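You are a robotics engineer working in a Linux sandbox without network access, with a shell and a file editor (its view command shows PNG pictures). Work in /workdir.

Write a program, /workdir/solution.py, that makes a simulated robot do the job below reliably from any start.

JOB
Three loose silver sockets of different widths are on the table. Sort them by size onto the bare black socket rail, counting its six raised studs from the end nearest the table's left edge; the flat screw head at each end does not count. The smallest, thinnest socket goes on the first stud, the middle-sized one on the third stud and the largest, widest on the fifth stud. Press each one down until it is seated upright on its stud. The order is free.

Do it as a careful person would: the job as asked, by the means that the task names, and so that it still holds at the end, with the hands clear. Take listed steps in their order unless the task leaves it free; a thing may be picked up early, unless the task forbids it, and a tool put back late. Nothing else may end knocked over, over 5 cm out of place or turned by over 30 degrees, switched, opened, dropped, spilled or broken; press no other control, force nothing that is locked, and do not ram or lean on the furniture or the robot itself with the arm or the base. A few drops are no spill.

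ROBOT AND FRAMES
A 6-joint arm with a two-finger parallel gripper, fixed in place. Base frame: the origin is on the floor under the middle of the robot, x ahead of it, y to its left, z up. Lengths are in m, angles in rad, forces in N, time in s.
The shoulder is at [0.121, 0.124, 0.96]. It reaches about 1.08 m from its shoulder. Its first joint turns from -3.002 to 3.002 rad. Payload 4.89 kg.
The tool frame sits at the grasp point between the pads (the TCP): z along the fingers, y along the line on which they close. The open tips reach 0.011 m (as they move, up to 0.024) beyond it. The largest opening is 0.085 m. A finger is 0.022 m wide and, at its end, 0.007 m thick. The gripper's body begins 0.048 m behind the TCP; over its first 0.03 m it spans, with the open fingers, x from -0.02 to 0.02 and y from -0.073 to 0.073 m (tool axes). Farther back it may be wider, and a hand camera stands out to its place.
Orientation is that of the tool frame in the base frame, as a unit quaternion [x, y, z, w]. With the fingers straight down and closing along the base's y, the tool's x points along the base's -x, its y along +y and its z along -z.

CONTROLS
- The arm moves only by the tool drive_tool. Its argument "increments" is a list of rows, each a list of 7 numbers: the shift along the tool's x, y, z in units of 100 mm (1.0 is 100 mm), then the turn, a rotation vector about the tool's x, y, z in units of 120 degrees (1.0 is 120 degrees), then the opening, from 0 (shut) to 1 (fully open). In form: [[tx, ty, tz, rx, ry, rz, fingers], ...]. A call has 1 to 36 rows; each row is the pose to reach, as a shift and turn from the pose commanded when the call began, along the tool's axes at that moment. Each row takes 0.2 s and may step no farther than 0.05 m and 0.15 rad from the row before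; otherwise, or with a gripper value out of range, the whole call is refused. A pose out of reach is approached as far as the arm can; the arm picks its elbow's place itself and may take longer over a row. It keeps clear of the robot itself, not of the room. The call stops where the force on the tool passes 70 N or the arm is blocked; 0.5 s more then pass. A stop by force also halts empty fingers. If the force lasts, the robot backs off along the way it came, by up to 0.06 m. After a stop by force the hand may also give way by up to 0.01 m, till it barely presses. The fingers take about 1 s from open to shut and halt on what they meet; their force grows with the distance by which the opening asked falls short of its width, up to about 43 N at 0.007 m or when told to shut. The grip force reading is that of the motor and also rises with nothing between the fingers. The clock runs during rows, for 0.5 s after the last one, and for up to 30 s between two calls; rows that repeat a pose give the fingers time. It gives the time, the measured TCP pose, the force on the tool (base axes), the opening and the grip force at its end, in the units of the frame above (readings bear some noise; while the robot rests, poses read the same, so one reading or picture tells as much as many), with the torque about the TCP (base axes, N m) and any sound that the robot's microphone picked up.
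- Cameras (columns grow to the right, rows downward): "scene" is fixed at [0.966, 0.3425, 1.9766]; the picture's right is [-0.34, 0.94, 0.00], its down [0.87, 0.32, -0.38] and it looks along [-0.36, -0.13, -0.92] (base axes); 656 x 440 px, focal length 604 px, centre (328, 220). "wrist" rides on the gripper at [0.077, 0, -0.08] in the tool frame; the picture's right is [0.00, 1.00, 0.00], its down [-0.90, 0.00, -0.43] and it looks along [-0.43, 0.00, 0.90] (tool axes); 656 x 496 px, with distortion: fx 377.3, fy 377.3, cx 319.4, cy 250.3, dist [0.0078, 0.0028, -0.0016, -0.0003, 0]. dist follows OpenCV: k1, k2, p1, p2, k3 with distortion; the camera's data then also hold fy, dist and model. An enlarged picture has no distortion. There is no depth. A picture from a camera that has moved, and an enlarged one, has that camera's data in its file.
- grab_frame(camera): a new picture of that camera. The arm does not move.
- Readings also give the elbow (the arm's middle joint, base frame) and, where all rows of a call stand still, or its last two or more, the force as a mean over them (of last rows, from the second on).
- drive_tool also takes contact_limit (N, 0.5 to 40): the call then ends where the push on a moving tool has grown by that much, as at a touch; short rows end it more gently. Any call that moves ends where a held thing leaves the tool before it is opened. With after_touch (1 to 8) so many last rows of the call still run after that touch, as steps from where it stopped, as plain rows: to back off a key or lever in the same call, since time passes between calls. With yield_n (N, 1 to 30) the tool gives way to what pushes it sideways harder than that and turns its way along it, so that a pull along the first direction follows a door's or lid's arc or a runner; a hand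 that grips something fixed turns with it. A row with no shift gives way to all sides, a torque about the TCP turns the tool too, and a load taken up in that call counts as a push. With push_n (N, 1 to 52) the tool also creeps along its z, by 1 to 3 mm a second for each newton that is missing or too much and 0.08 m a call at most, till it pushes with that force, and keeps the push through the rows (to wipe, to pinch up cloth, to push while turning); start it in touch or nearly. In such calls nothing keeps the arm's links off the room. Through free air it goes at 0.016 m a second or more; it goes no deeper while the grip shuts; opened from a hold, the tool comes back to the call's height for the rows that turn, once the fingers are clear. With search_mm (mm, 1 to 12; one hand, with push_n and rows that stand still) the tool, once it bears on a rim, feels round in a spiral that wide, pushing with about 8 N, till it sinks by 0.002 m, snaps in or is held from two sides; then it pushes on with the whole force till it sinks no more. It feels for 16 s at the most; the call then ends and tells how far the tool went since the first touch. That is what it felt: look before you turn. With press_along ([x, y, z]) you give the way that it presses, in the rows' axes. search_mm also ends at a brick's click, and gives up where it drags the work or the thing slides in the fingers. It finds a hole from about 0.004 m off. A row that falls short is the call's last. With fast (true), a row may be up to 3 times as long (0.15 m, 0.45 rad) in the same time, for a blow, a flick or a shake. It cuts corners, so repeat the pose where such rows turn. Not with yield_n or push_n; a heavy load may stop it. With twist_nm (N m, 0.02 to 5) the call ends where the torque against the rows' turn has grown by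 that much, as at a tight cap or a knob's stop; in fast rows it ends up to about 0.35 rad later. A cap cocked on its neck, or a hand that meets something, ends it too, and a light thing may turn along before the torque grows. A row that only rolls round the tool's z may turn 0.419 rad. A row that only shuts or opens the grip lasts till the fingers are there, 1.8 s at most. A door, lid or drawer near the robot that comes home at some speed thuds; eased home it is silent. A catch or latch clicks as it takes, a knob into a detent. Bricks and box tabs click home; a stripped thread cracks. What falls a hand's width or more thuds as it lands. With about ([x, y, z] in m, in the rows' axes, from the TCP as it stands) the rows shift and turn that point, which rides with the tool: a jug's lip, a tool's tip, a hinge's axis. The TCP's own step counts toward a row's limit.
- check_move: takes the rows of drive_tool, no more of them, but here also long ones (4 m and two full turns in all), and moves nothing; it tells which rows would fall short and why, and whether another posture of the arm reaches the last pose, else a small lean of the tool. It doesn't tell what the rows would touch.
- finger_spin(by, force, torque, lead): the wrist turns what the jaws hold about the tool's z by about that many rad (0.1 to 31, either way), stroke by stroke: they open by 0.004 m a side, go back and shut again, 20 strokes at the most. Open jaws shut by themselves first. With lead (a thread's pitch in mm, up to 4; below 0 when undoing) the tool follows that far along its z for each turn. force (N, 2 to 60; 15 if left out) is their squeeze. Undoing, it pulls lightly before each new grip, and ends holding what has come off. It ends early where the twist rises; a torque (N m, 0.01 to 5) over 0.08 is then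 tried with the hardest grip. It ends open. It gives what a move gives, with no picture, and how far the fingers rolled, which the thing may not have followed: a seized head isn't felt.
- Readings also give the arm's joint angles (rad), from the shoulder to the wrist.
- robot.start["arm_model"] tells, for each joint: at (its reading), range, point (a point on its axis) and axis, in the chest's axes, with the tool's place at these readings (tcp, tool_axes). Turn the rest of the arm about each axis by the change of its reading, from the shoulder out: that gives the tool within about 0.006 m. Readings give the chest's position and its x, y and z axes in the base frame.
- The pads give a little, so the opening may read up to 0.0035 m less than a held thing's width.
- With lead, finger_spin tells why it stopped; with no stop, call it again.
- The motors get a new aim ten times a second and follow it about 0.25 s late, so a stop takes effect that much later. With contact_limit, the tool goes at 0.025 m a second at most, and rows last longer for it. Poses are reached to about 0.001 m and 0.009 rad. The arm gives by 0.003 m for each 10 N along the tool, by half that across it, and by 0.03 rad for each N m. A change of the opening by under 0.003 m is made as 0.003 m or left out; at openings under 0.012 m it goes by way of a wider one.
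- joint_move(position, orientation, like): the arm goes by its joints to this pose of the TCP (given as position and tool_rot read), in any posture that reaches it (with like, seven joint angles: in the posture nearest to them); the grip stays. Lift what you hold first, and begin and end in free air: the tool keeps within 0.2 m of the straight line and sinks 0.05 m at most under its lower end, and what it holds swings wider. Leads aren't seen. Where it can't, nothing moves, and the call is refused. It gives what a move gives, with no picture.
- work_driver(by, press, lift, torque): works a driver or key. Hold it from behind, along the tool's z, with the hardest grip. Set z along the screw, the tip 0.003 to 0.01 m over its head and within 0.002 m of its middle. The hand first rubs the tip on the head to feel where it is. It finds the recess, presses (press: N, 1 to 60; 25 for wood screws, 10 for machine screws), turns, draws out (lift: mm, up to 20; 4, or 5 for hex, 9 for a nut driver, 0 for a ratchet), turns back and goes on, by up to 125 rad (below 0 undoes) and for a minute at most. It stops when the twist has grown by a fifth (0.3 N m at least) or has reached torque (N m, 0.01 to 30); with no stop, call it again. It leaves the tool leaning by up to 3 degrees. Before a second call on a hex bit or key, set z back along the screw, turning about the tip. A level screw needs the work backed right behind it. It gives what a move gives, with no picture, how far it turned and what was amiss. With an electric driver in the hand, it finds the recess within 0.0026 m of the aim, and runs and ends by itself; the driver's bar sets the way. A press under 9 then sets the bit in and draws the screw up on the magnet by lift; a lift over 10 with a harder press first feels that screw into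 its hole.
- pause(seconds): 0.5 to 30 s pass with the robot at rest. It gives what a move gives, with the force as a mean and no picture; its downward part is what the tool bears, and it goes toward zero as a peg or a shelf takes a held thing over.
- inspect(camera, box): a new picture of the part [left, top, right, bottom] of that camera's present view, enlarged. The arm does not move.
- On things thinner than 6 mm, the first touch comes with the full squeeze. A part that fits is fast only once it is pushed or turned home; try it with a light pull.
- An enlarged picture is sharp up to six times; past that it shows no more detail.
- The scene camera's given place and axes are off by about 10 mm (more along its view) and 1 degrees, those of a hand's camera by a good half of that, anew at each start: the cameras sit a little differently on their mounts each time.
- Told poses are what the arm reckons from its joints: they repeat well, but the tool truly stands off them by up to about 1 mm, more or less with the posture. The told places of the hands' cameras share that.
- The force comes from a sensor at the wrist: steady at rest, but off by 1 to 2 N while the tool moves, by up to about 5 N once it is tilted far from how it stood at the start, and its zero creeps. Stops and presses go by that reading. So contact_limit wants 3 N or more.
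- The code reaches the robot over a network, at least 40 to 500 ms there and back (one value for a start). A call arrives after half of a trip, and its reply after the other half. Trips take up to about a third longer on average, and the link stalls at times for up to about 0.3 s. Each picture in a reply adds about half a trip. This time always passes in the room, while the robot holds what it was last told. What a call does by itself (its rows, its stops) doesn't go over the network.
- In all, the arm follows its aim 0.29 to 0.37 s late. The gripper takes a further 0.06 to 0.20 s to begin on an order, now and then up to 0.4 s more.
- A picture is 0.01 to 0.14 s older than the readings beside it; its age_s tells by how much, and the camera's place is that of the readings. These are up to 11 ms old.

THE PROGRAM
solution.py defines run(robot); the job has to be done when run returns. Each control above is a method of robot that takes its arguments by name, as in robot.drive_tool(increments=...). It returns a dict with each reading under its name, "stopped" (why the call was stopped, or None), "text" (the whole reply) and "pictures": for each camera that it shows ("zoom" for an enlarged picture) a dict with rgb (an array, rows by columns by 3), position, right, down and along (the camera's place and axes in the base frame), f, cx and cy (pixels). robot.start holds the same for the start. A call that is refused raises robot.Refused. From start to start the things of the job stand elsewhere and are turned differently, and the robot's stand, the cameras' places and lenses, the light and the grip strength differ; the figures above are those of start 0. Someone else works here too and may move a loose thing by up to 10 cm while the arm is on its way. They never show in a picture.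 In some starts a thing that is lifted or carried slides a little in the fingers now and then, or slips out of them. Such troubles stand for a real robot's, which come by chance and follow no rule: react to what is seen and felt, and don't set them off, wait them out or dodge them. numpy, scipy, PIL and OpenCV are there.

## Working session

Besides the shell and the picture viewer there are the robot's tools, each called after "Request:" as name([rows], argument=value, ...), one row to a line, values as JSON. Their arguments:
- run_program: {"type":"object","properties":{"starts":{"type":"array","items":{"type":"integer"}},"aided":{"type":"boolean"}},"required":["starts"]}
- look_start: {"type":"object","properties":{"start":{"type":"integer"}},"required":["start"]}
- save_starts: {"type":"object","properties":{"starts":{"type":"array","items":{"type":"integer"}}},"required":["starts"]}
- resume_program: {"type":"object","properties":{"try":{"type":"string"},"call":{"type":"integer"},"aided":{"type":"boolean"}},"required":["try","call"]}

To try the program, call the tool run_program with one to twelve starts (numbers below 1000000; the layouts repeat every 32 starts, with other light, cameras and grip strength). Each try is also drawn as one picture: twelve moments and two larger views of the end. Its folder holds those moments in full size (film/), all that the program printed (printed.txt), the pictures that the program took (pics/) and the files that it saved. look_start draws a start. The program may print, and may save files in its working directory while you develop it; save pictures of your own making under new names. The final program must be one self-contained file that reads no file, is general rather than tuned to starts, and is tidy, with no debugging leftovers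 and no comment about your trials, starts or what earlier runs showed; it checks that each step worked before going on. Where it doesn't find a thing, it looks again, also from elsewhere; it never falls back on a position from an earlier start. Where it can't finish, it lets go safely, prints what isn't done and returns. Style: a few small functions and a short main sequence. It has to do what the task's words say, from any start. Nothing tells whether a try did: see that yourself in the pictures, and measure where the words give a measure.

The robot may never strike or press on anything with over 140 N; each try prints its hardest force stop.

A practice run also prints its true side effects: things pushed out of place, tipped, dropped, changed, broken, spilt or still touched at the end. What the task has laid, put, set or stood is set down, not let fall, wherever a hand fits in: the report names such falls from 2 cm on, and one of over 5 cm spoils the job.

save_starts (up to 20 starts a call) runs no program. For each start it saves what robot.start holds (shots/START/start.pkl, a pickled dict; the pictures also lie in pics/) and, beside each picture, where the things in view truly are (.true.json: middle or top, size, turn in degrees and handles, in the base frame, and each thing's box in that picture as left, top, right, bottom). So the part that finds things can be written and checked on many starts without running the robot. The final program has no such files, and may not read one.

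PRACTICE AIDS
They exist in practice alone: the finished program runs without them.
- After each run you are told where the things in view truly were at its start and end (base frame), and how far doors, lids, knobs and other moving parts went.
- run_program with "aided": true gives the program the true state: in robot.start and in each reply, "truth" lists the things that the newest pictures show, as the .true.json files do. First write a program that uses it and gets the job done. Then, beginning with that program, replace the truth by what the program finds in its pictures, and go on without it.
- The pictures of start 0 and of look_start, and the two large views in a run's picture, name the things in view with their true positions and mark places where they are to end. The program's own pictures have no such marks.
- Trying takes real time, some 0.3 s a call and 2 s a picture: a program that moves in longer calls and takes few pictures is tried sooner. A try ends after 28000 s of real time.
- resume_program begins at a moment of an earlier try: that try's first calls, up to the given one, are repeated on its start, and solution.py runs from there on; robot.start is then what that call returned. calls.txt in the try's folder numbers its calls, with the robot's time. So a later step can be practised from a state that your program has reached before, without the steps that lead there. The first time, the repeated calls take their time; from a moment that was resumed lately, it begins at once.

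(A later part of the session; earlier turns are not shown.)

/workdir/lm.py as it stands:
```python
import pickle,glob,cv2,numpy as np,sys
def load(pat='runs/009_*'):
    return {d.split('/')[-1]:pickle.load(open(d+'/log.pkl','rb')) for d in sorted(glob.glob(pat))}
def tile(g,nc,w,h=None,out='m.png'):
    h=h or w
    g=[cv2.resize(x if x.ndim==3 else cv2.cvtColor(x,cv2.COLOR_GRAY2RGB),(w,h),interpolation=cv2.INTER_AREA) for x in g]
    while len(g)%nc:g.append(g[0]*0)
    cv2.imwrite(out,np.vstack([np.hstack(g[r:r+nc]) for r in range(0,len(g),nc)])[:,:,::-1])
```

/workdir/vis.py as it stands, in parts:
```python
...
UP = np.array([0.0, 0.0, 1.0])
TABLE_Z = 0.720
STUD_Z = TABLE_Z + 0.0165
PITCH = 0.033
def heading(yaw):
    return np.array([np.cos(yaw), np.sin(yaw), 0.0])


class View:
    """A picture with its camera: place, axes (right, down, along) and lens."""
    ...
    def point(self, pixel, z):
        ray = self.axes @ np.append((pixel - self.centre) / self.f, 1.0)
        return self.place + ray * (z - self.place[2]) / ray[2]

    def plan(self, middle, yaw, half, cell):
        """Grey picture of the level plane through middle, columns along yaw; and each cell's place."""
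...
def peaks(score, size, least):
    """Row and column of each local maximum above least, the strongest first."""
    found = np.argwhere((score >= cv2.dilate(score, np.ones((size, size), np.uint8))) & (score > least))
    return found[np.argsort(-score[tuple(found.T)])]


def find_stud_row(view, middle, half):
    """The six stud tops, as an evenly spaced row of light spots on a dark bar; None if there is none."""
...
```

```bash
cd /workdir; cat >> vis.py <<'E'


def stud_top(view, guess, yaw, reach):
    """The middle of the light square within reach of guess; None if its four sides don't show."""
    cell, side = 0.000125, 46
    grey, places, inside = view.plan(guess, yaw, (reach + 0.004,) * 2, cell)
    grey = np.log(cv2.GaussianBlur(grey, (0, 0), 3.0) + 15)
    steps = []
    for axis, band in ((0, (side - 11, 1)), (1, (1, side - 11))):
        rise = cv2.blur(np.tanh(np.gradient(grey, axis=axis) * 10), band)
        steps += [np.roll(rise, side // 2, axis), -np.roll(rise, -side // 2, axis)]
    score = np.sqrt(np.maximum(steps, 0)).mean(axis=0) * inside
    score[np.linalg.norm(places - guess, axis=2) > reach] = 0
    peak = np.unravel_index(score.argmax(), score.shape)
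    return (places[peak], np.min(steps, axis=0)[peak])


def stud_row(rail):
    return rail[:3] + np.outer(np.arange(6) * PITCH, heading(rail[3]))


def solve_mount(sightings, rail, mount, zs=0.002):
    """Fits the rail's pose and the hand camera's error on its mount to the studs seen so far."""
    def misfit(x):
        errors = [x[4:7] / 0.005, x[7:] / 0.012, [(x[2] - STUD_Z) / zs]]
        for picture, k, pixel in sightings:
            view, stud = View(picture, x[4:]), stud_row(x)[k]
            errors.append((view.pixel(stud) - pixel) * np.linalg.norm(stud - view.place) / view.f / 0.0003)
        return np.concatenate(errors)
    fit = least_squares(misfit, np.r_[rail, mount], loss="soft_l1", x_scale=0.001)
    return fit.x[:4], fit.x[4:], fit.fun[7:] * 0.0003
E
cat > t_cal.py <<'E'
from vis import *
from lm import *
np.set_printoptions(suppress=True,linewidth=200)
out={}
for n,l in load().items():
    t=[x for x in l[0]['truth'] if x['name']=='socket stud']
    a,b=np.array(t[0]['centre']),np.array(t[2]['centre']); mid=a+(b-a)*2.5/4; mid[2]=STUD_Z
    pics=[e['pic'] for e in l if e['tag']=='calib']; pics.pop(3)
    for zs in (0.0005,0.01):
        sc,row=find_stud_row(View(pics[0]),mid,0.16)
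        if (row[5]-row[0])@(b-a)<0: row=row[::-1]
        d=row[5]-row[0]; rail=np.r_[row.mean(0)-2.5*PITCH*d/np.linalg.norm(d),np.arctan2(d[1],d[0])]; mount=np.zeros(6); S=[]; q=[]
        for p in pics:
            v=View(p,mount)
            for k,g in enumerate(stud_row(rail)):
                P,s=stud_top(v,g,rail[3],0.011); q.append(s)
                S.append((p,k,v.pixel(P)))
            rail,mount,res=solve_mount(S,rail,mount,zs)
        print(n,zs,np.round((rail[:3]-a)*1e3,2),np.round(np.degrees(rail[3]),2),np.round(mount[:3]*1e3,1),np.round(np.degrees(mount[3:]),2),'res',np.round([np.median(abs(res))*1e3,abs(res).max()*1e3],2),'q',np.round(np.sort(q)[:3],2))
        if zs<0.001: out[n]=(rail,mount)
pickle.dump(out,open('cal.pkl','wb'))
E
time python3 t_cal.py
```

```text
009_start0 0.0005 [-0.17 -2.17  8.52] -44.98 [6.5 0.5 4.2] [-0.33  0.59 -0.14] res [0.04 0.17] q [0.36 0.51 0.53]
009_start0 0.01 [-0.17 -2.21 10.69] -44.94 [6.5 1.4 2.3] [-0.34  0.6  -0.18] res [0.05 0.15] q [0.36 0.47 0.48]
009_start1 0.0005 [ 1.68 -0.02  8.54] -0.16 [ 0.  -1.6  5.3] [-0.3  -0.08  0.27] res [0.06 0.25] q [0.56 0.58 0.59]
009_start1 0.01 [ 1.7 -0.1 13. ] -0.13 [-0.1  0.3  1.4] [-0.31 -0.05  0.26] res [0.07 0.21] q [0.54 0.56 0.59]
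009_start10 0.0005 [-0.53  1.27  8.53] -44.93 [ 5.6  0.9 10.2] [-0.32 -0.19  0.01] res [0.05 0.16] q [0.53 0.58 0.59]
009_start10 0.01 [-0.43  1.39 13.31] -45.04 [5.6 3.  5.9] [-0.31 -0.18  0.1 ] res [0.06 0.14] q [0.48 0.58 0.6 ]
009_start2 0.0005 [ 1.41 -0.25  8.47] 0.17 [ 7.7 -0.2 -8.4] [-0.02 -0.08 -0.01] res [0.05 0.2 ] q [0.43 0.58 0.64]
009_start2 0.01 [ 1.43 -0.38  3.18] 0.25 [ 7.7 -2.5 -3.5] [-0.02 -0.09 -0.09] res [0.05 0.16] q [0.5  0.62 0.64]
009_start3 0.0005 [0.46 0.08 8.49] -0.54 [ 6.6 -2.3 -2.5] [-0.01 -0.53 -0.11] res [0.04 0.13] q [0.42 0.51 0.61]
009_start3 0.01 [0.46 0.12 7.34] -0.56 [ 6.6 -2.9 -1.5] [-0.03 -0.51 -0.11] res [0.03 0.11] q [0.4  0.58 0.58]
009_start5 0.0005 [ 0.73 -1.51  8.56] -0.08 [-1.5 -1.8 16.2] [-0.25 -0.48  0.06] res [0.06 0.25] q [0.28 0.4  0.41]
009_start5 0.01 [ 0.71 -1.54 22.19] -0.04 [-1.4  4.2  3.9] [-0.23 -0.5   0.02] res [0.06 0.25] q [0.26 0.4  0.41]
real	0m5.252s
user	0m5.044s
sys	0m0.389s
```

```bash
cd /workdir; cat >> vis.py <<'E'


def edge_field(grey, blur):
    """Edge direction as a complex number of twice the angle, of a size that saturates with the contrast."""
    grey = cv2.GaussianBlur(np.log(grey + 15), (0, 0), blur)
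    dy, dx = np.gradient(grey)
    slope = (dx + 1j * dy) * blur
    return slope * slope / (abs(slope) ** 2 + 0.02 ** 2)


def hexagon(flats, turn):
    """Points on a hexagon's sides and the sides' normals, as complex numbers."""
    normals = np.repeat(np.exp(1j * (turn + np.arange(6) * np.pi / 3)), 10)
    return flats / 2 * normals * (1 + 0.5j * np.tile(np.linspace(-1, 1, 10), 6)), normals


def circle(radius, count=60):
    normals = np.exp(2j * np.pi * np.arange(count) / count)
    return radius * normals, normals


def outline_score(field, cell, points, normals):
    """For each cell, how well an outline centred on it follows the edges (up to 1)."""
    cells = np.rint(np.c_[points.imag, points.real] / cell).astype(int)
    half = abs(cells).max()
    kernel = np.zeros((2 * half + 1,) * 2, np.complex64)
    np.add.at(kernel, tuple(cells.T + half), normals ** 2 / len(points))
    return sum(cv2.filter2D(np.ascontiguousarray(part(field), np.float32), -1, part(kernel).copy(),
                            borderType=cv2.BORDER_CONSTANT) for part in (np.real, np.imag))
E
cat > t_dim.py <<'E'
from vis import *
from lm import *
np.set_printoptions(suppress=True,linewidth=220,precision=2)
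cal=pickle.load(open('cal.pkl','rb'))
prof={0:[],1:[],2:[]};g=[]
for n,l in load().items():
    rail,mount=cal[n]
    for k in range(3):
        rays=[]
        for e in l:
            if e['tag'] in('top','hover') and e['k']==k:
                t=[x for x in e['truth'] if x['name']=='socket' and x['size'][0]==[.014,.017,.019][k]][0]
                v=View(e['pic'],mount); c=np.array([*t['centre'][:2],0.745]); cell=0.0001
                grey,pl,ins=v.plan(c,0,(0.014,0.014),cell); F=edge_field(grey,1.5)
                best=(0,)
                for af in [[8],[12],[14]][k]:
                  for af in af*1e-3+np.arange(-4,5)*0.0002:
                    for a in np.radians(t['yaw']+np.array([0,30])):
                        s=outline_score(F,cell,*hexagon(af,a)); pk=np.unravel_index(s.argmax(),s.shape)
                        if s[pk]>best[0]: best=(s[pk],af,a,pk)
                s,af,a,pk=best; P=pl[pk]; rays.append((v.place,P))
                rs=np.arange(45,110)*1e-4
                pr=np.array([outline_score(F,cell,*circle(r))[pk] for r in rs]); prof[k].append(pr)
                print(n[4:],k,e['tag'],'%.2f af %.1f da %.0f'%(s,af*1e3,np.degrees(a)-t['yaw']),(P-c)[:2]*1e3,'r',round(rs[pr.argmax()]*1e3,1),end=' | ')
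        A=sum(np.eye(3)-np.outer(p-o,p-o)/np.sum((p-o)**2) for o,p in rays); b=sum((np.eye(3)-np.outer(p-o,p-o)/np.sum((p-o)**2))@o for o,p in rays)
        print('z %.4f'%np.linalg.solve(A,b)[2])
for k in range(3):
    m=np.mean(prof[k][::2],0); print(k,[(round(r*1e3,1),round(float(x),2)) for r,x in zip(rs,m) if x>0.35])
E
time python3 t_dim.py
```

```text
start0 0 top 0.73 af 8.6 da 0 [ 0.3 -0.9] r 5.8 | start0 0 hover 0.99 af 8.4 da 0 [0.4 0.3] r 4.5 | z 0.7466
start0 1 top 0.81 af 11.4 da 0 [-0.2 -1. ] r 8.4 | start0 1 hover 0.82 af 12.6 da 0 [-0.1  0.2] r 8.2 | z 0.7467
start0 2 top 0.91 af 14.6 da 0 [ 0.5 -1.9] r 9.8 | start0 2 hover 0.92 af 14.6 da 0 [ 0.5 -0.3] r 9.4 | z 0.7473
start1 0 top 0.84 af 8.6 da 0 [ 1.2 -0.3] r 5.8 | start1 0 hover 0.99 af 8.4 da 0 [1.2 1.2] r 4.5 | z 0.7472
start1 1 top 0.83 af 11.8 da 0 [1.5 0.4] r 8.4 | start1 1 hover 0.99 af 12.4 da 0 [2.4 0.5] r 8.2 | z 0.7460
start1 2 top 0.92 af 14.0 da 0 [1.6 0.4] r 9.6 | start1 2 hover 0.98 af 14.6 da 0 [2.  0.9] r 7.5 | z 0.7459
start10 0 top 0.85 af 8.6 da 0 [-0.8  1.2] r 5.8 | start10 0 hover 1.00 af 8.4 da 0 [-0.2  2.3] r 4.5 | z 0.7468
start10 1 top 0.75 af 11.4 da 0 [-0.6  1.8] r 8.0 | start10 1 hover 1.00 af 12.6 da 0 [0.8 1.8] r 8.2 | z 0.7468
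start10 2 top 0.89 af 13.4 da 0 [0.  0.3] r 6.9 | start10 2 hover 0.99 af 14.6 da 0 [0.6 1.5] r 9.4 | z 0.7462
start2 0 top 0.87 af 8.4 da 0 [ 1.9 -0.2] r 5.8 | start2 0 hover 0.99 af 8.4 da 0 [1.7 1. ] r 5.8 | z 0.7469
start2 1 top 0.85 af 12.4 da 0 [2.1 0. ] r 8.2 | start2 1 hover 1.00 af 12.4 da 0 [2.1 0.9] r 8.2 | z 0.7464
start2 2 top 0.89 af 14.4 da 0 [ 1.8 -0.2] r 9.4 | start2 2 hover 0.97 af 14.6 da 0 [0.9 1.2] r 9.4 | z 0.7475
start3 0 top 0.88 af 8.6 da 0 [-0.4 -0.6] r 5.7 | start3 0 hover 0.99 af 8.4 da 0 [0.  0.8] r 5.9 | z 0.7471
start3 1 top 0.88 af 12.4 da 0 [-0.3 -0.8] r 8.2 | start3 1 hover 0.84 af 12.6 da 0 [-1.   0.4] r 8.2 | z 0.7470
start3 2 top 0.91 af 14.6 da 0 [-0.5 -0.5] r 9.4 | start3 2 hover 0.95 af 14.6 da 0 [-0.4  0.4] r 9.4 | z 0.7461
start5 0 top 0.70 af 8.6 da 0 [ 0.6 -1.8] r 5.8 | start5 0 hover 1.00 af 8.2 da 0 [ 0.4 -0.5] r 5.9 | z 0.7468
start5 1 top 0.75 af 11.4 da 0 [ 0.9 -1.1] r 8.3 | start5 1 hover 0.99 af 12.6 da 0 [ 1.1 -0.4] r 8.2 | z 0.7460
start5 2 top 0.82 af 14.4 da 0 [ 0.3 -2. ] r 9.4 | start5 2 hover 0.98 af 14.6 da 0 [ 0.9 -0.4] r 9.4 | z 0.7472
0 [(np.float64(4.5), 0.45), (np.float64(5.5), 0.39), (np.float64(5.6), 0.71), (np.float64(5.7), 0.87), (np.float64(5.8), 0.91), (np.float64(5.9), 0.88), (np.float64(6.0), 0.79), (np.float64(6.1), 0.52), (np.float64(6.2), 0.64), (np.float64(6.3), 0.74), (np.float64(6.4), 0.67), (np.float64(6.5), 0.48)]
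1 [(np.float64(6.1), 0.36), (np.float64(6.2), 0.38), (np.float64(6.3), 0.4), (np.float64(6.4), 0.4), (np.float64(6.5), 0.35), (np.float64(7.9), 0.39), (np.float64(8.0), 0.45), (np.float64(8.1), 0.51), (np.float64(8.2), 0.56), (np.float64(8.3), 0.6), (np.float64(8.4), 0.59), (np.float64(8.5), 0.52), (np.float64(8.6), 0.48), (np.float64(8.7), 0.46), (np.float64(8.8), 0.4)]
2 [(np.float64(7.1), 0.42), (np.float64(7.2), 0.46), (np.float64(7.3), 0.47), (np.float64(7.4), 0.5), (np.float64(7.5), 0.46), (np.float64(7.6), 0.42), (np.float64(9.1), 0.42), (np.float64(9.2), 0.53), (np.float64(9.3), 0.66), (np.float64(9.4), 0.69), (np.float64(9.5), 0.61), (np.float64(9.6), 0.54), (np.float64(9.7), 0.47), (np.float64(9.8), 0.49), (np.float64(9.9), 0.46), (np.float64(10.0), 0.39)]
real	0m23.299s
user	0m23.008s
sys	0m0.444s
```

```bash
cd /workdir; python3 -c "
from lm import *
L=load()
g=[]
for n in ('009_start3','009_start1','009_start5'):
  l=L[n]
  for t in ('lift','over'):
    g+=[e['pic']['rgb'][:,130:526] for e in l if e['tag']==t]
tile(g,6,300,380)
"
```

```text
(no output)
```

View /workdir/m.png

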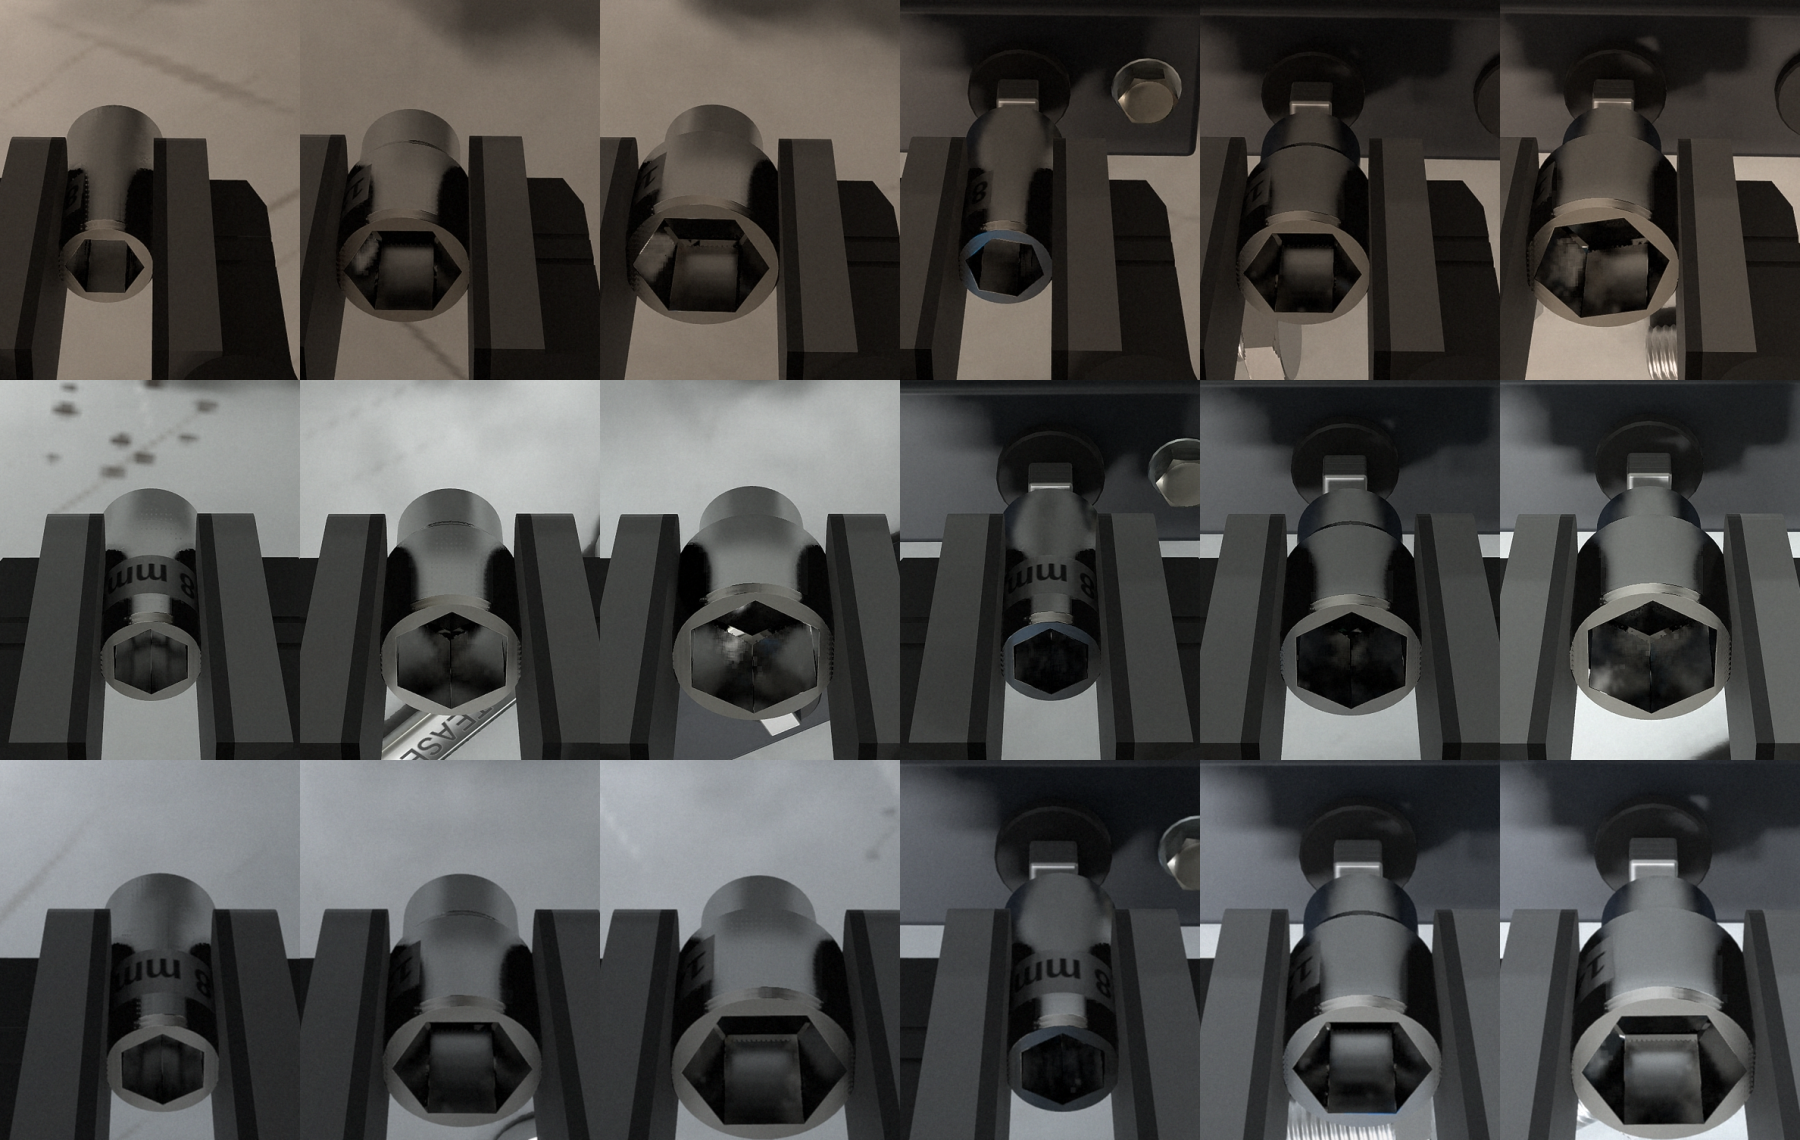

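```bash
cd /workdir; sed -i 's/STUD_Z = TABLE_Z + 0.0165/STUD_Z = TABLE_Z + 0.015\nLENGTH = 0.025\nFOOT_RADIUS = 0.00675\nSIZES = np.arange(7, 17) * 0.001 + 0.0003/' vis.py; python3 t_cal.py | grep 0.0005 | cut -c1-100; cat >> vis.py <<'E'


def rim_radius(flats):
    return flats / np.sqrt(3) + 0.00095


def dark_spots(view, middle, half):
    """Places where something socket-sized is darker than the table round it, the darkest first."""
    grey, places, inside = view.plan(middle, 0.0, (half, half), 0.001)
    grey = np.log(cv2.GaussianBlur(grey, (0, 0), 1.0) + 15)
    table = cv2.morphologyEx(grey, cv2.MORPH_CLOSE, cv2.getStructuringElement(cv2.MORPH_ELLIPSE, (35, 35)))
    score = cv2.GaussianBlur(table - grey, (0, 0), 3.5) * inside
    p=peaks(score, 25, 0.1)
    return places[tuple(p.T)], score[tuple(p.T)]


def find_mouth(view, guess, reach, sizes, cell):
    """The best hexagon-in-a-ring near guess and at its height: (score, middle, size, turn)."""
    grey, places, inside = view.plan(guess, 0.0, (reach + 0.012,) * 2, cell)
    field = edge_field(grey, 1.0) * inside
    within = np.linalg.norm(places - guess, axis=2) <= reach
    best = (0.0, None, None, None)
    for flats in sizes:
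        ring = outline_score(field, cell, *circle(rim_radius(flats)))
        for turn in np.radians(np.arange(0, 60, 5)):
            score = (0.6 * outline_score(field, cell, *hexagon(flats, turn)) + 0.4 * ring) * within
            peak = np.unravel_index(score.argmax(), score.shape)
            if score[peak] > best[0]:
                best = (score[peak], places[peak], flats, turn)
    return best
E
cat > t_find.py <<'E'
from vis import *
from lm import *
import time
np.set_printoptions(suppress=True,linewidth=220,precision=2)
cal=pickle.load(open('cal.pkl','rb'))
for n,l in load().items():
    rail,mount=cal[n]; u,vv=heading(rail[3]),heading(rail[3]+np.pi/2)
    T=[np.array([*x['centre'][:2],0.745]) for x in l[0]['truth'] if x['name']=='socket']
    v=View(l[0]['pic'],mount); m=rail[:3]-0.15*vv; m[2]=0.745
    P,s=dark_spots(v,m,0.4)
    keep=(P-rail[:3])@vv<-0.025; P,s=P[keep],s[keep]
    print(n,[(round(float(x),2),[k for k in range(3) if np.linalg.norm(p-T[k])<0.03 ] or tuple(np.round([(p-rail[:3])@u,(p-rail[:3])@vv],2).tolist())) for p,x in zip(P,s)])
    for e in l:
        if e['tag']=='far':
            t0=time.time();r=find_mouth(View(e['pic'],mount),T[e['k']],0.03,SIZES,0.00025); print('   %.2f'%r[0],(r[1]-T[e['k']])[:2]*1e3,round(r[2]*1e3,1),end='')
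    print(' t',round(time.time()-t0,1),end=' nuts etc: ')
    for e in l:
        if e['tag']=='calib':
            for x in e['truth']:
                if x['name'] in('nut',):
                    v=View(e['pic'],mount); px=v.pixel(np.array(x['centre']))
                    if 15<px[0]<640 and 15<px[1]<300: print('%.2f'%find_mouth(v,v.point(px,0.745),0.015,SIZES,0.00025)[0],end=' ')
    print()
E
python3 t_find.py
```

```text
009_start0 0.0005 [-0.1  -2.11  7.03] -45.07 [ 6.6 -0.3  5.6] [-0.35  0.58 -0.05] res [0.05 0.12] q 
009_start1 0.0005 [ 1.68 -0.18  7.05] -0.08 [-0.1 -2.2  6.7] [-0.3  -0.06  0.22] res [0.06 0.22] q [
009_start10 0.0005 [-0.52  1.27  7.04] -44.95 [ 5.7  0.3 11.5] [-0.3  -0.21  0.01] res [0.05 0.18] q
009_start2 0.0005 [ 1.42 -0.34  6.97] 0.21 [ 7.8 -0.8 -7. ] [-0.02 -0.1  -0.05] res [0.05 0.15] q [0
009_start3 0.0005 [0.45 0.13 7.  ] -0.59 [ 6.7 -3.  -1.3] [-0.02 -0.54 -0.08] res [0.04 0.13] q [0.4
009_start5 0.0005 [ 0.72 -1.62  7.06] 0.02 [-1.5 -2.3 17.6] [-0.23 -0.47 -0.04] res [0.08 0.27] q [0
009_start0 [(1.06, [2]), (0.91, [1]), (0.77, (0.14, -0.08)), (0.74, [0]), (0.63, [2]), (0.59, (0.21, -0.03)), (0.55, (-0.19, -0.08)), (0.47, (-0.15, -0.06)), (0.46, (-0.1, -0.05)), (0.42, (0.24, -0.03)), (0.12, (-0.28, -0.24)), (0.1, (-0.25, -0.3))]
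   0.88 [0. 0.] 8.3   0.81 [-0.25  0.  ] 12.3   0.85 [ 1.   -0.75] 14.3 t 1.7 nuts etc: 0.63 0.66 0.67 0.56 0.60 
009_start1 [(1.15, [2]), (0.96, [1]), (0.86, [0]), (0.81, (0.12, -0.07)), (0.71, [1]), (0.68, [2]), (0.54, (-0.17, -0.06)), (0.51, [1]), (0.48, (-0.14, -0.06)), (0.48, (-0.1, -0.05)), (0.28, (-0.24, -0.03)), (0.13, (-0.28, -0.24)), (0.12, (-0.25, -0.3)), (0.11, (-0.09, -0.31)), (0.11, (0.01, -0.19)), (0.1, (-0.18, -0.3))]
   0.91 [1.25 0.75] 8.3   0.58 [1. 1.] 12.3   0.85 [1.75 1.  ] 14.3 t 1.6 nuts etc: 0.64 0.68 0.66 0.57 0.54 0.53 0.56 0.60 
009_start10 [(1.2, [2]), (1.1, [1]), (0.94, (-0.0, -0.03)), (0.94, (0.06, -0.03)), (0.94, (0.03, -0.03)), (0.77, (0.14, -0.08)), (0.74, [2]), (0.71, [0]), (0.63, [1]), (0.62, (0.23, -0.03)), (0.58, (-0.19, -0.08)), (0.55, (0.27, -0.03)), (0.52, (-0.16, -0.06)), (0.49, (-0.1, -0.05)), (0.47, (0.24, -0.04)), (0.13, (-0.28, -0.24)), (0.12, (0.18, -0.03)), (0.12, (-0.25, -0.3)), (0.11, (0.01, -0.19)), (0.11, (-0.21, -0.3)), (0.1, (-0.18, -0.3)), (0.1, (-0.28, -0.2))]
   0.83 [-1.    1.25] 8.3   0.88 [-0.75  0.75] 12.3   0.82 [-1.   0.5] 14.3 t 1.6 nuts etc: 0.61 0.63 
009_start2 [(1.07, [2]), (1.03, [1]), (0.83, (0.13, -0.08)), (0.74, [2]), (0.71, (-0.23, -0.03)), (0.69, (-0.22, -0.05)), (0.66, (-0.17, -0.08)), (0.61, (0.19, -0.04)), (0.58, (0.24, -0.04)), (0.53, [0]), (0.51, (-0.11, -0.05)), (0.46, (-0.14, -0.05)), (0.44, (-0.18, -0.06)), (0.29, (-0.09, -0.31)), (0.13, (-0.28, -0.24)), (0.11, (-0.25, -0.3)), (0.11, (-0.18, -0.3))]
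   0.97 [1.25 0.5 ] 8.3   0.80 [0.5  0.25] 12.3   0.98 [0.75 1.25] 14.3 t 1.6 nuts etc: 0.60 0.62 0.62 0.57 0.61 0.64 0.40 
009_start3 [(1.04, [2]), (0.88, [1]), (0.88, (0.03, -0.03)), (0.84, [2]), (0.78, (0.13, -0.07)), (0.6, (0.29, -0.03)), (0.59, (0.26, -0.04)), (0.58, [0]), (0.58, [1]), (0.49, (0.24, -0.05)), (0.49, (-0.18, -0.07)), (0.47, (-0.14, -0.06)), (0.47, (-0.16, -0.06)), (0.45, (-0.1, -0.05)), (0.4, (-0.19, -0.06)), (0.3, (-0.09, -0.31)), (0.19, (-0.22, -0.07)), (0.13, (-0.28, -0.24)), (0.13, (-0.25, -0.3)), (0.11, (-0.18, -0.31)), (0.11, (0.01, -0.19)), (0.1, (-0.21, -0.31))]
   0.97 [-0.5  -0.75] 8.3   0.86 [0. 1.] 12.3   0.97 [ 0.75 -1.  ] 14.3 t 1.6 nuts etc: 0.64 0.63 
009_start5 [(0.86, [1]), (0.79, (0.14, -0.06)), (0.69, (-0.22, -0.06)), (0.68, [2]), (0.62, [2]), (0.62, [1]), (0.6, [0]), (0.58, (0.24, -0.04)), (0.57, (0.27, -0.03)), (0.52, (-0.19, -0.06)), (0.5, (-0.16, -0.06)), (0.46, (0.22, -0.04)), (0.45, (-0.1, -0.05)), (0.11, (-0.28, -0.24)), (0.1, (-0.25, -0.3))]
   0.89 [ 0.5  -1.25] 8.3   0.84 [ 0.5  -0.75] 12.3   0.92 [ 0.5 -1. ] 14.3 t 1.6 nuts etc: 0.64 0.65 
```

```bash
cd /workdir; cat > t_find2.py <<'E'
from vis import *
from lm import *
np.set_printoptions(suppress=True,linewidth=220,precision=2)
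cal=pickle.load(open('cal.pkl','rb'))
def parts(v,r,cell=0.00025):
    grey,pl,ins=v.plan(r[1],0,(0.015,0.015),cell); F=edge_field(grey,1.0); c=len(F)//2
    sc=lambda o:outline_score(F,cell,*o)[c,c]
    return '%.2f/%.2f/%.2f'%(sc(hexagon(r[2],r[3])),sc(circle(rim_radius(r[2]))),max(sc(circle(rim_radius(r[2])+d)) for d in (0,0.00025,0.0005)))
for n,l in load().items():
    rail,mount=cal[n]
    T=[np.array([*x['centre'][:2],0.745]) for x in l[0]['truth'] if x['name']=='socket']
    for tag in ('far','top','hover'):
      for e in l:
        if e['tag']==tag:
            v=View(e['pic'],mount);r=find_mouth(v,T[e['k']],0.006,SIZES,0.00025); print(parts(v,r),'%d'%(r[2]*1e3),end=' ')
    print('\n      N ',end='')
    for e in l:
        if e['tag']=='calib':
            for x in e['truth']:
                if x['name'] in('nut',):
                    v=View(e['pic'],mount); px=v.pixel(np.array(x['centre']))
                    if 15<px[0]<640 and 15<px[1]<300: r=find_mouth(v,v.point(px,0.745),0.01,SIZES,0.00025);print(parts(v,r),'%d'%(r[2]*1e3),end=' ')
    print()
E
python3 t_find2.py
```

```text
0.95/0.78/0.78 8 0.74/0.90/0.90 12 0.95/0.69/0.69 14 0.64/0.93/0.93 8 0.74/0.85/0.85 12 0.79/0.70/0.80 14 0.96/0.66/0.66 8 0.75/0.91/0.91 12 0.89/0.96/0.96 14 
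      N 0.80/0.38/0.38 7 0.77/0.49/0.49 7 0.79/0.49/0.49 7 0.82/0.16/0.16 7 0.83/0.26/0.26 7 
0.97/0.83/0.83 8 0.64/0.48/0.48 12 0.95/0.70/0.70 14 0.76/0.86/0.86 8 0.69/0.61/0.63 12 0.85/0.72/0.74 14 0.95/0.70/0.70 8 0.99/0.96/0.96 12 0.96/0.43/0.43 14 
      N 0.80/0.40/0.40 7 0.79/0.51/0.51 7 0.81/0.44/0.44 7 0.83/0.19/0.19 7 0.82/0.13/0.13 7 0.82/0.10/0.11 7 0.80/0.20/0.20 7 0.83/0.26/0.26 7 
0.94/0.67/0.69 8 0.88/0.88/0.88 12 0.85/0.77/0.77 14 0.81/0.92/0.92 8 0.64/0.70/0.70 12 0.80/0.45/0.45 14 0.97/0.67/0.67 8 0.99/0.96/0.96 12 0.97/0.70/0.70 14 
      N 0.78/0.36/0.36 7 0.79/0.38/0.38 7 
0.97/0.98/0.98 8 0.76/0.86/0.86 12 0.99/0.97/0.97 14 0.85/0.78/0.78 8 0.70/0.70/0.70 12 0.86/0.79/0.79 14 0.97/0.98/0.98 8 0.97/0.97/0.97 12 0.94/0.59/0.59 14 
      N 0.82/0.26/0.26 7 0.80/0.34/0.34 7 0.79/0.36/0.36 7 0.82/0.19/0.19 7 0.80/0.32/0.32 7 0.84/0.30/0.30 7 0.41/0.23/0.25 15 
0.96/0.97/0.97 8 0.86/0.85/0.85 12 0.97/0.98/0.98 14 0.81/0.71/0.71 8 0.85/0.69/0.69 12 0.88/0.85/0.85 14 0.97/0.97/0.97 8 0.70/0.88/0.88 12 0.90/0.60/0.60 14 
      N 0.78/0.43/0.43 7 0.80/0.38/0.38 7 
0.97/0.76/0.76 8 0.96/0.66/0.66 12 0.90/0.96/0.96 14 0.62/0.97/0.97 8 0.63/0.88/0.88 12 0.76/0.72/0.72 14 0.97/0.96/0.96 8 0.96/0.71/0.71 12 0.93/0.80/0.80 14 
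      N 0.77/0.45/0.45 7 0.79/0.44/0.44 7 
```

```bash
cd /workdir; python3 - <<'E'
s=open('vis.py').read()
a=s.index('        for turn in np.radians(np.arange(0, 60, 5)):')
s=s[:a]+'''        turns = np.radians(np.arange(0, 60, 5))
        sides = np.array([outline_score(field, cell, *hexagon(flats, turn)) for turn in turns])
        score = (2 * sides - np.roll(sides, 6, axis=0) + ring) / 3 * within
        peak = np.unravel_index(score.argmax(), score.shape)
        if score[peak] > best[0]:
            best = (score[peak], places[peak[1:]], flats, turns[peak[0]])
    return best


def sharp_field(grey, blur):
    grey = cv2.GaussianBlur(np.log(grey + 15), (0, 0), blur)
    dy, dx = np.gradient(grey)
    slope = (dx + 1j * dy) * blur
    size = 2 * round(1.5 * blur) + 1
    strongest = cv2.dilate(np.abs(slope).astype(np.float32), np.ones((size, size), np.uint8))
    return slope * slope / (strongest ** 2 + 0.02 ** 2)


def edge_match(view, field, points, tangents):
    """How well the picture's edges follow each of these points along its tangent."""
    pixels = view.pixel(points)
    way = (view.pixel(points + 1e-4 * tangents) - pixels) @ [1, 1j]
    real, imag = (cv2.remap(part(field).astype(np.float32), pixels.astype(np.float32), None, cv2.INTER_LINEAR)
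                  for part in (np.real, np.imag))
    return -np.real((real - 1j * imag) * (way / abs(way)) ** 2)


def climb(score, start, spread, rounds=30):
    """A local maximum of score, which takes a batch of trials."""
    random = np.random.default_rng(0)
    for k in range(rounds):
        trials = start + np.vstack([0 * spread, random.normal(size=(200, len(start))) * spread * 0.9 ** k])
        values = score(trials)
        start = trials[values.argmax()]
    return start, values.max()


def fit_held(view, axes, guess, flats):
    """A held socket's pose from its mouth and the near edge of its foot: (score, foot, axes)."""
    _, top, _, turn = find_mouth(view, guess, 0.012, [flats * 0.95, flats], 0.0002)
    flat = lambda c: np.c_[c.real, c.imag, np.zeros(len(c))]
    outlines = [hexagon(flats, turn), circle(rim_radius(flats))]
    near = np.exp(1j * (np.arctan2(axes[1, 0], axes[0, 0]) + np.linspace(-0.9, 0.9, 30)))
    points = np.vstack([flat(p) for p, _ in outlines] + [flat(near * FOOT_RADIUS) - LENGTH * UP])
    tangents = flat(1j * np.concatenate([n for _, n in outlines] + [near]))
    ray = (top - view.place) / np.linalg.norm(top - view.place)
    shifts = np.array([axes[:, 1], np.cross(axes[:, 1], ray), ray])

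    def pose(x):
        tilt = Rotation.from_rotvec(x[:, 3:4] * axes[:, 1] + x[:, 4:5] * axes[:, 0]) * Rotation.from_rotvec(x[:, 5:] * UP)
        return top + x[:, :3] @ shifts, tilt.as_matrix()

    def scorer(blur):
        field = sharp_field(view.rgb.mean(axis=2, dtype=np.float32), blur)
        def score(x):
            place, turned = pose(x)
            turned = turned.transpose(0, 2, 1)
            return edge_match(view, field, place[:, None] + points @ turned, tangents @ turned).mean(axis=1)
        return score

    coarse, fine = scorer(2.5), scorer(1.2)
    grid = np.array([[0, 0, depth, tilt, 0, 0] for depth in np.arange(-4, 13) * 0.001 for tilt in np.arange(-0.6, 0.6, 0.03)])
    spread = np.array([0.0002, 0.0002, 0.001, 0.03, 0.015, 0.04])
    fits = [climb(fine, climb(coarse, x, spread, 15)[0], spread / 2) for x in grid[np.argsort(-coarse(grid))[:4]]]
    x, score = max(fits, key=lambda fit: fit[1])
    place, turned = (a[0] for a in pose(x[None]))
    return score, place - LENGTH * turned[:, 2], turned @ Rotation.from_rotvec(turn * UP).as_matrix(), x
'''
open('vis.py','w').write(s)
E
python3 t_find.py | grep nuts | cut -c1-200; cat > t_held.py <<'E'
from vis import *
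from lm import *
import time
np.set_printoptions(suppress=True,linewidth=220,precision=1)
cal=pickle.load(open('cal.pkl','rb'))
for n,l in load().items():
    rail,mount=cal[n]
    for k in range(3):
      for e in l:
        if e['tag'] in('grip','lift','over') and e['k']==k:
            v=View(e['pic'],mount); t0=time.time()
            s,foot,A,x=fit_held(v,e['R'],e['p']-0.0095*UP,[.0083,.0123,.0143][k])
            loc=e['R'].T@(foot-e['p']); ax=e['R'].T@A
            print('%.2f'%s,loc*1e3,np.degrees([ax[0,2],ax[1,2]]),'%.0f'%((np.degrees(np.arctan2(ax[1,0],ax[0,0]))+15)%30-15),end=' | ')
      print(round(time.time()-t0,1))
E
python3 t_held.py
```

```text
   0.72 [0. 0.] 8.3   0.72 [-0.25  0.  ] 12.3   0.79 [ 1.   -0.75] 14.3 t 1.6 nuts etc: 0.44 0.43 0.45 0.45 0.39 
   0.76 [1.25 0.75] 8.3   0.51 [1. 1.] 12.3   0.80 [2. 1.] 14.3 t 1.6 nuts etc: 0.43 0.47 0.47 0.45 0.45 0.41 0.42 0.45 
   0.70 [-1.    1.25] 8.3   0.80 [-0.5   0.75] 12.3   0.74 [-1.   0.5] 14.3 t 1.6 nuts etc: 0.44 0.44 
   0.79 [1.25 0.75] 8.3   0.73 [0.5  0.25] 12.3   0.90 [1. 1.] 14.3 t 1.6 nuts etc: 0.42 0.41 0.44 0.43 0.40 0.42 0.35 
   0.79 [-0.5  -0.75] 8.3   0.79 [0. 1.] 12.3   0.85 [ 0.75 -0.75] 14.3 t 1.6 nuts etc: 0.42 0.42 
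   0.72 [ 0.5  -1.25] 8.3   0.76 [ 0.5  -0.75] 12.3   0.80 [ 0.5 -1. ] 14.3 t 1.6 nuts etc: 0.44 0.45 
0.66 [-0.1 -0.5 34.5] [ 0.3 -0.1] -0 | 0.63 [-0.1 -0.3 34.3] [0.4 0. ] 0 | 0.61 [-0.4 -0.6 34.6] [ 0.2 -0.1] 0 | 0.7
0.66 [ 1.2 -0.1 34.2] [0. 0.] 1 | 0.66 [ 1.4  0.2 33.7] [ 0.1 -0.1] 1 | 0.55 [ 1.3 -0.8 33.7] [-0.  -0.2] 1 | 0.6
0.67 [ 1.   0.1 34.1] [0.  0.9] -0 | 0.64 [ 1.  -0.2 33.6] [0.1 1. ] -0 | 0.59 [ 0.7 -0.8 34.2] [0.  0.7] -0 | 0.6
0.70 [-0.2 -1.1 34.1] [0. 0.] -1 | 0.68 [-0.3 -1.2 34.4] [0.1 0. ] -1 | 0.61 [-0.3 -1.2 34.5] [ 0.3 -0. ] -0 | 0.7
0.67 [-1.7 -1.  34.4] [0.3 0.4] 0 | 0.61 [-1.3 -1.  34.3] [0.3 0.5] 1 | 0.64 [-0.3 -1.5 34.3] [0.2 0.3] 0 | 0.6
0.67 [-0.6 -1.5 34.6] [0.1 1.1] 1 | 0.64 [-0.9 -1.3 34.3] [0.1 1. ] 1 | 0.64 [-0.1 -1.3 34.8] [0.2 0.8] 1 | 0.6
0.69 [-0.5  1.1 34.6] [-0.3  0.1] -0 | 0.68 [-0.8  1.1 34.7] [-0.1  0.1] 0 | 0.63 [-0.9  1.3 35. ] [-0.3  0.2] -0 | 0.7
0.67 [-0.5  1.4 34.9] [-0.3  0.1] 0 | 0.66 [-0.1  1.2 34.5] [-0.2  0.2] 1 | 0.55 [-0.7  1.5 35.9] [-0.1  0.2] -1 | 0.6
0.68 [ 0.4  0.9 33.9] [-0.4  0.5] 0 | 0.62 [ 0.5  1.4 34.6] [-0.4  0.4] 0 | 0.58 [-0.4  1.4 34.2] [-0.1  0.3] 0 | 0.6
0.62 [ 0.6 -1.7 35. ] [0.1 0.5] 1 | 0.59 [ 0.9 -1.7 35.4] [0.  0.6] -1 | 0.58 [ 1.2 -1.5 34.7] [0.2 0.4] -1 | 0.7
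0.64 [ 0.5 -1.5 34.7] [-0.2  0.2] -0 | 0.67 [ 0.3 -1.5 35.2] [-0.2  0.2] -0 | 0.61 [ 0.5 -1.6 34.8] [-0.4  0.2] 0 | 0.6
0.68 [ 0.2 -1.5 33.9] [-0.1  0.5] -0 | 0.66 [ 0.2 -1.  34.3] [-0.1  0.4] -0 | 0.59 [-0.  -1.5 36.3] [-0.4  0.1] -0 | 0.6
0.64 [ 0.4 -0.2 34.5] [-0.2 -0.4] 1 | 0.63 [ 0.1 -0.5 34.6] [-0.2 -0.2] -0 | 0.58 [ 0.2 -0.4 34.6] [-0.5 -0.1] 13 | 0.7
0.66 [-0.  -0.2 33.8] [0.3 0.3] 0 | 0.67 [ 0.1 -0.2 33.6] [0.4 0.3] 0 | 0.58 [-0.6 -0.5 33.9] [0.2 0.2] 1 | 0.6
0.68 [ 1.2  0.  34.2] [ 0.1 -1.1] 0 | 0.69 [ 0.9  0.4 33.5] [ 0.1 -1.1] 0 | 0.58 [ 0.5 -0.4 33.4] [ 0.  -0.4] -9 | 0.6
0.63 [ 1.1 -0.9 34.5] [-0.6 -0. ] -0 | 0.66 [ 1.1 -0.5 34.6] [-0.3 -0. ] -1 | 0.65 [ 1.5 -0.7 34.1] [-0.4  0.2] -1 | 0.7
0.65 [ 0.5 -0.6 34.7] [-0.3 -0.3] -0 | 0.65 [ 0.5 -0.4 34.9] [-0.2 -0.1] -0 | 0.51 [ 0.7 -0.1 35. ] [-0.3 -0.4] -0 | 0.6
0.63 [ 1.2 -0.8 33.8] [0.5 0.7] -1 | 0.66 [ 2.  -0.9 33.6] [0.5 0.8] -1 | 0.58 [ 1.2 -0.4 33.7] [0.4 0.6] -0 | 0.6
```

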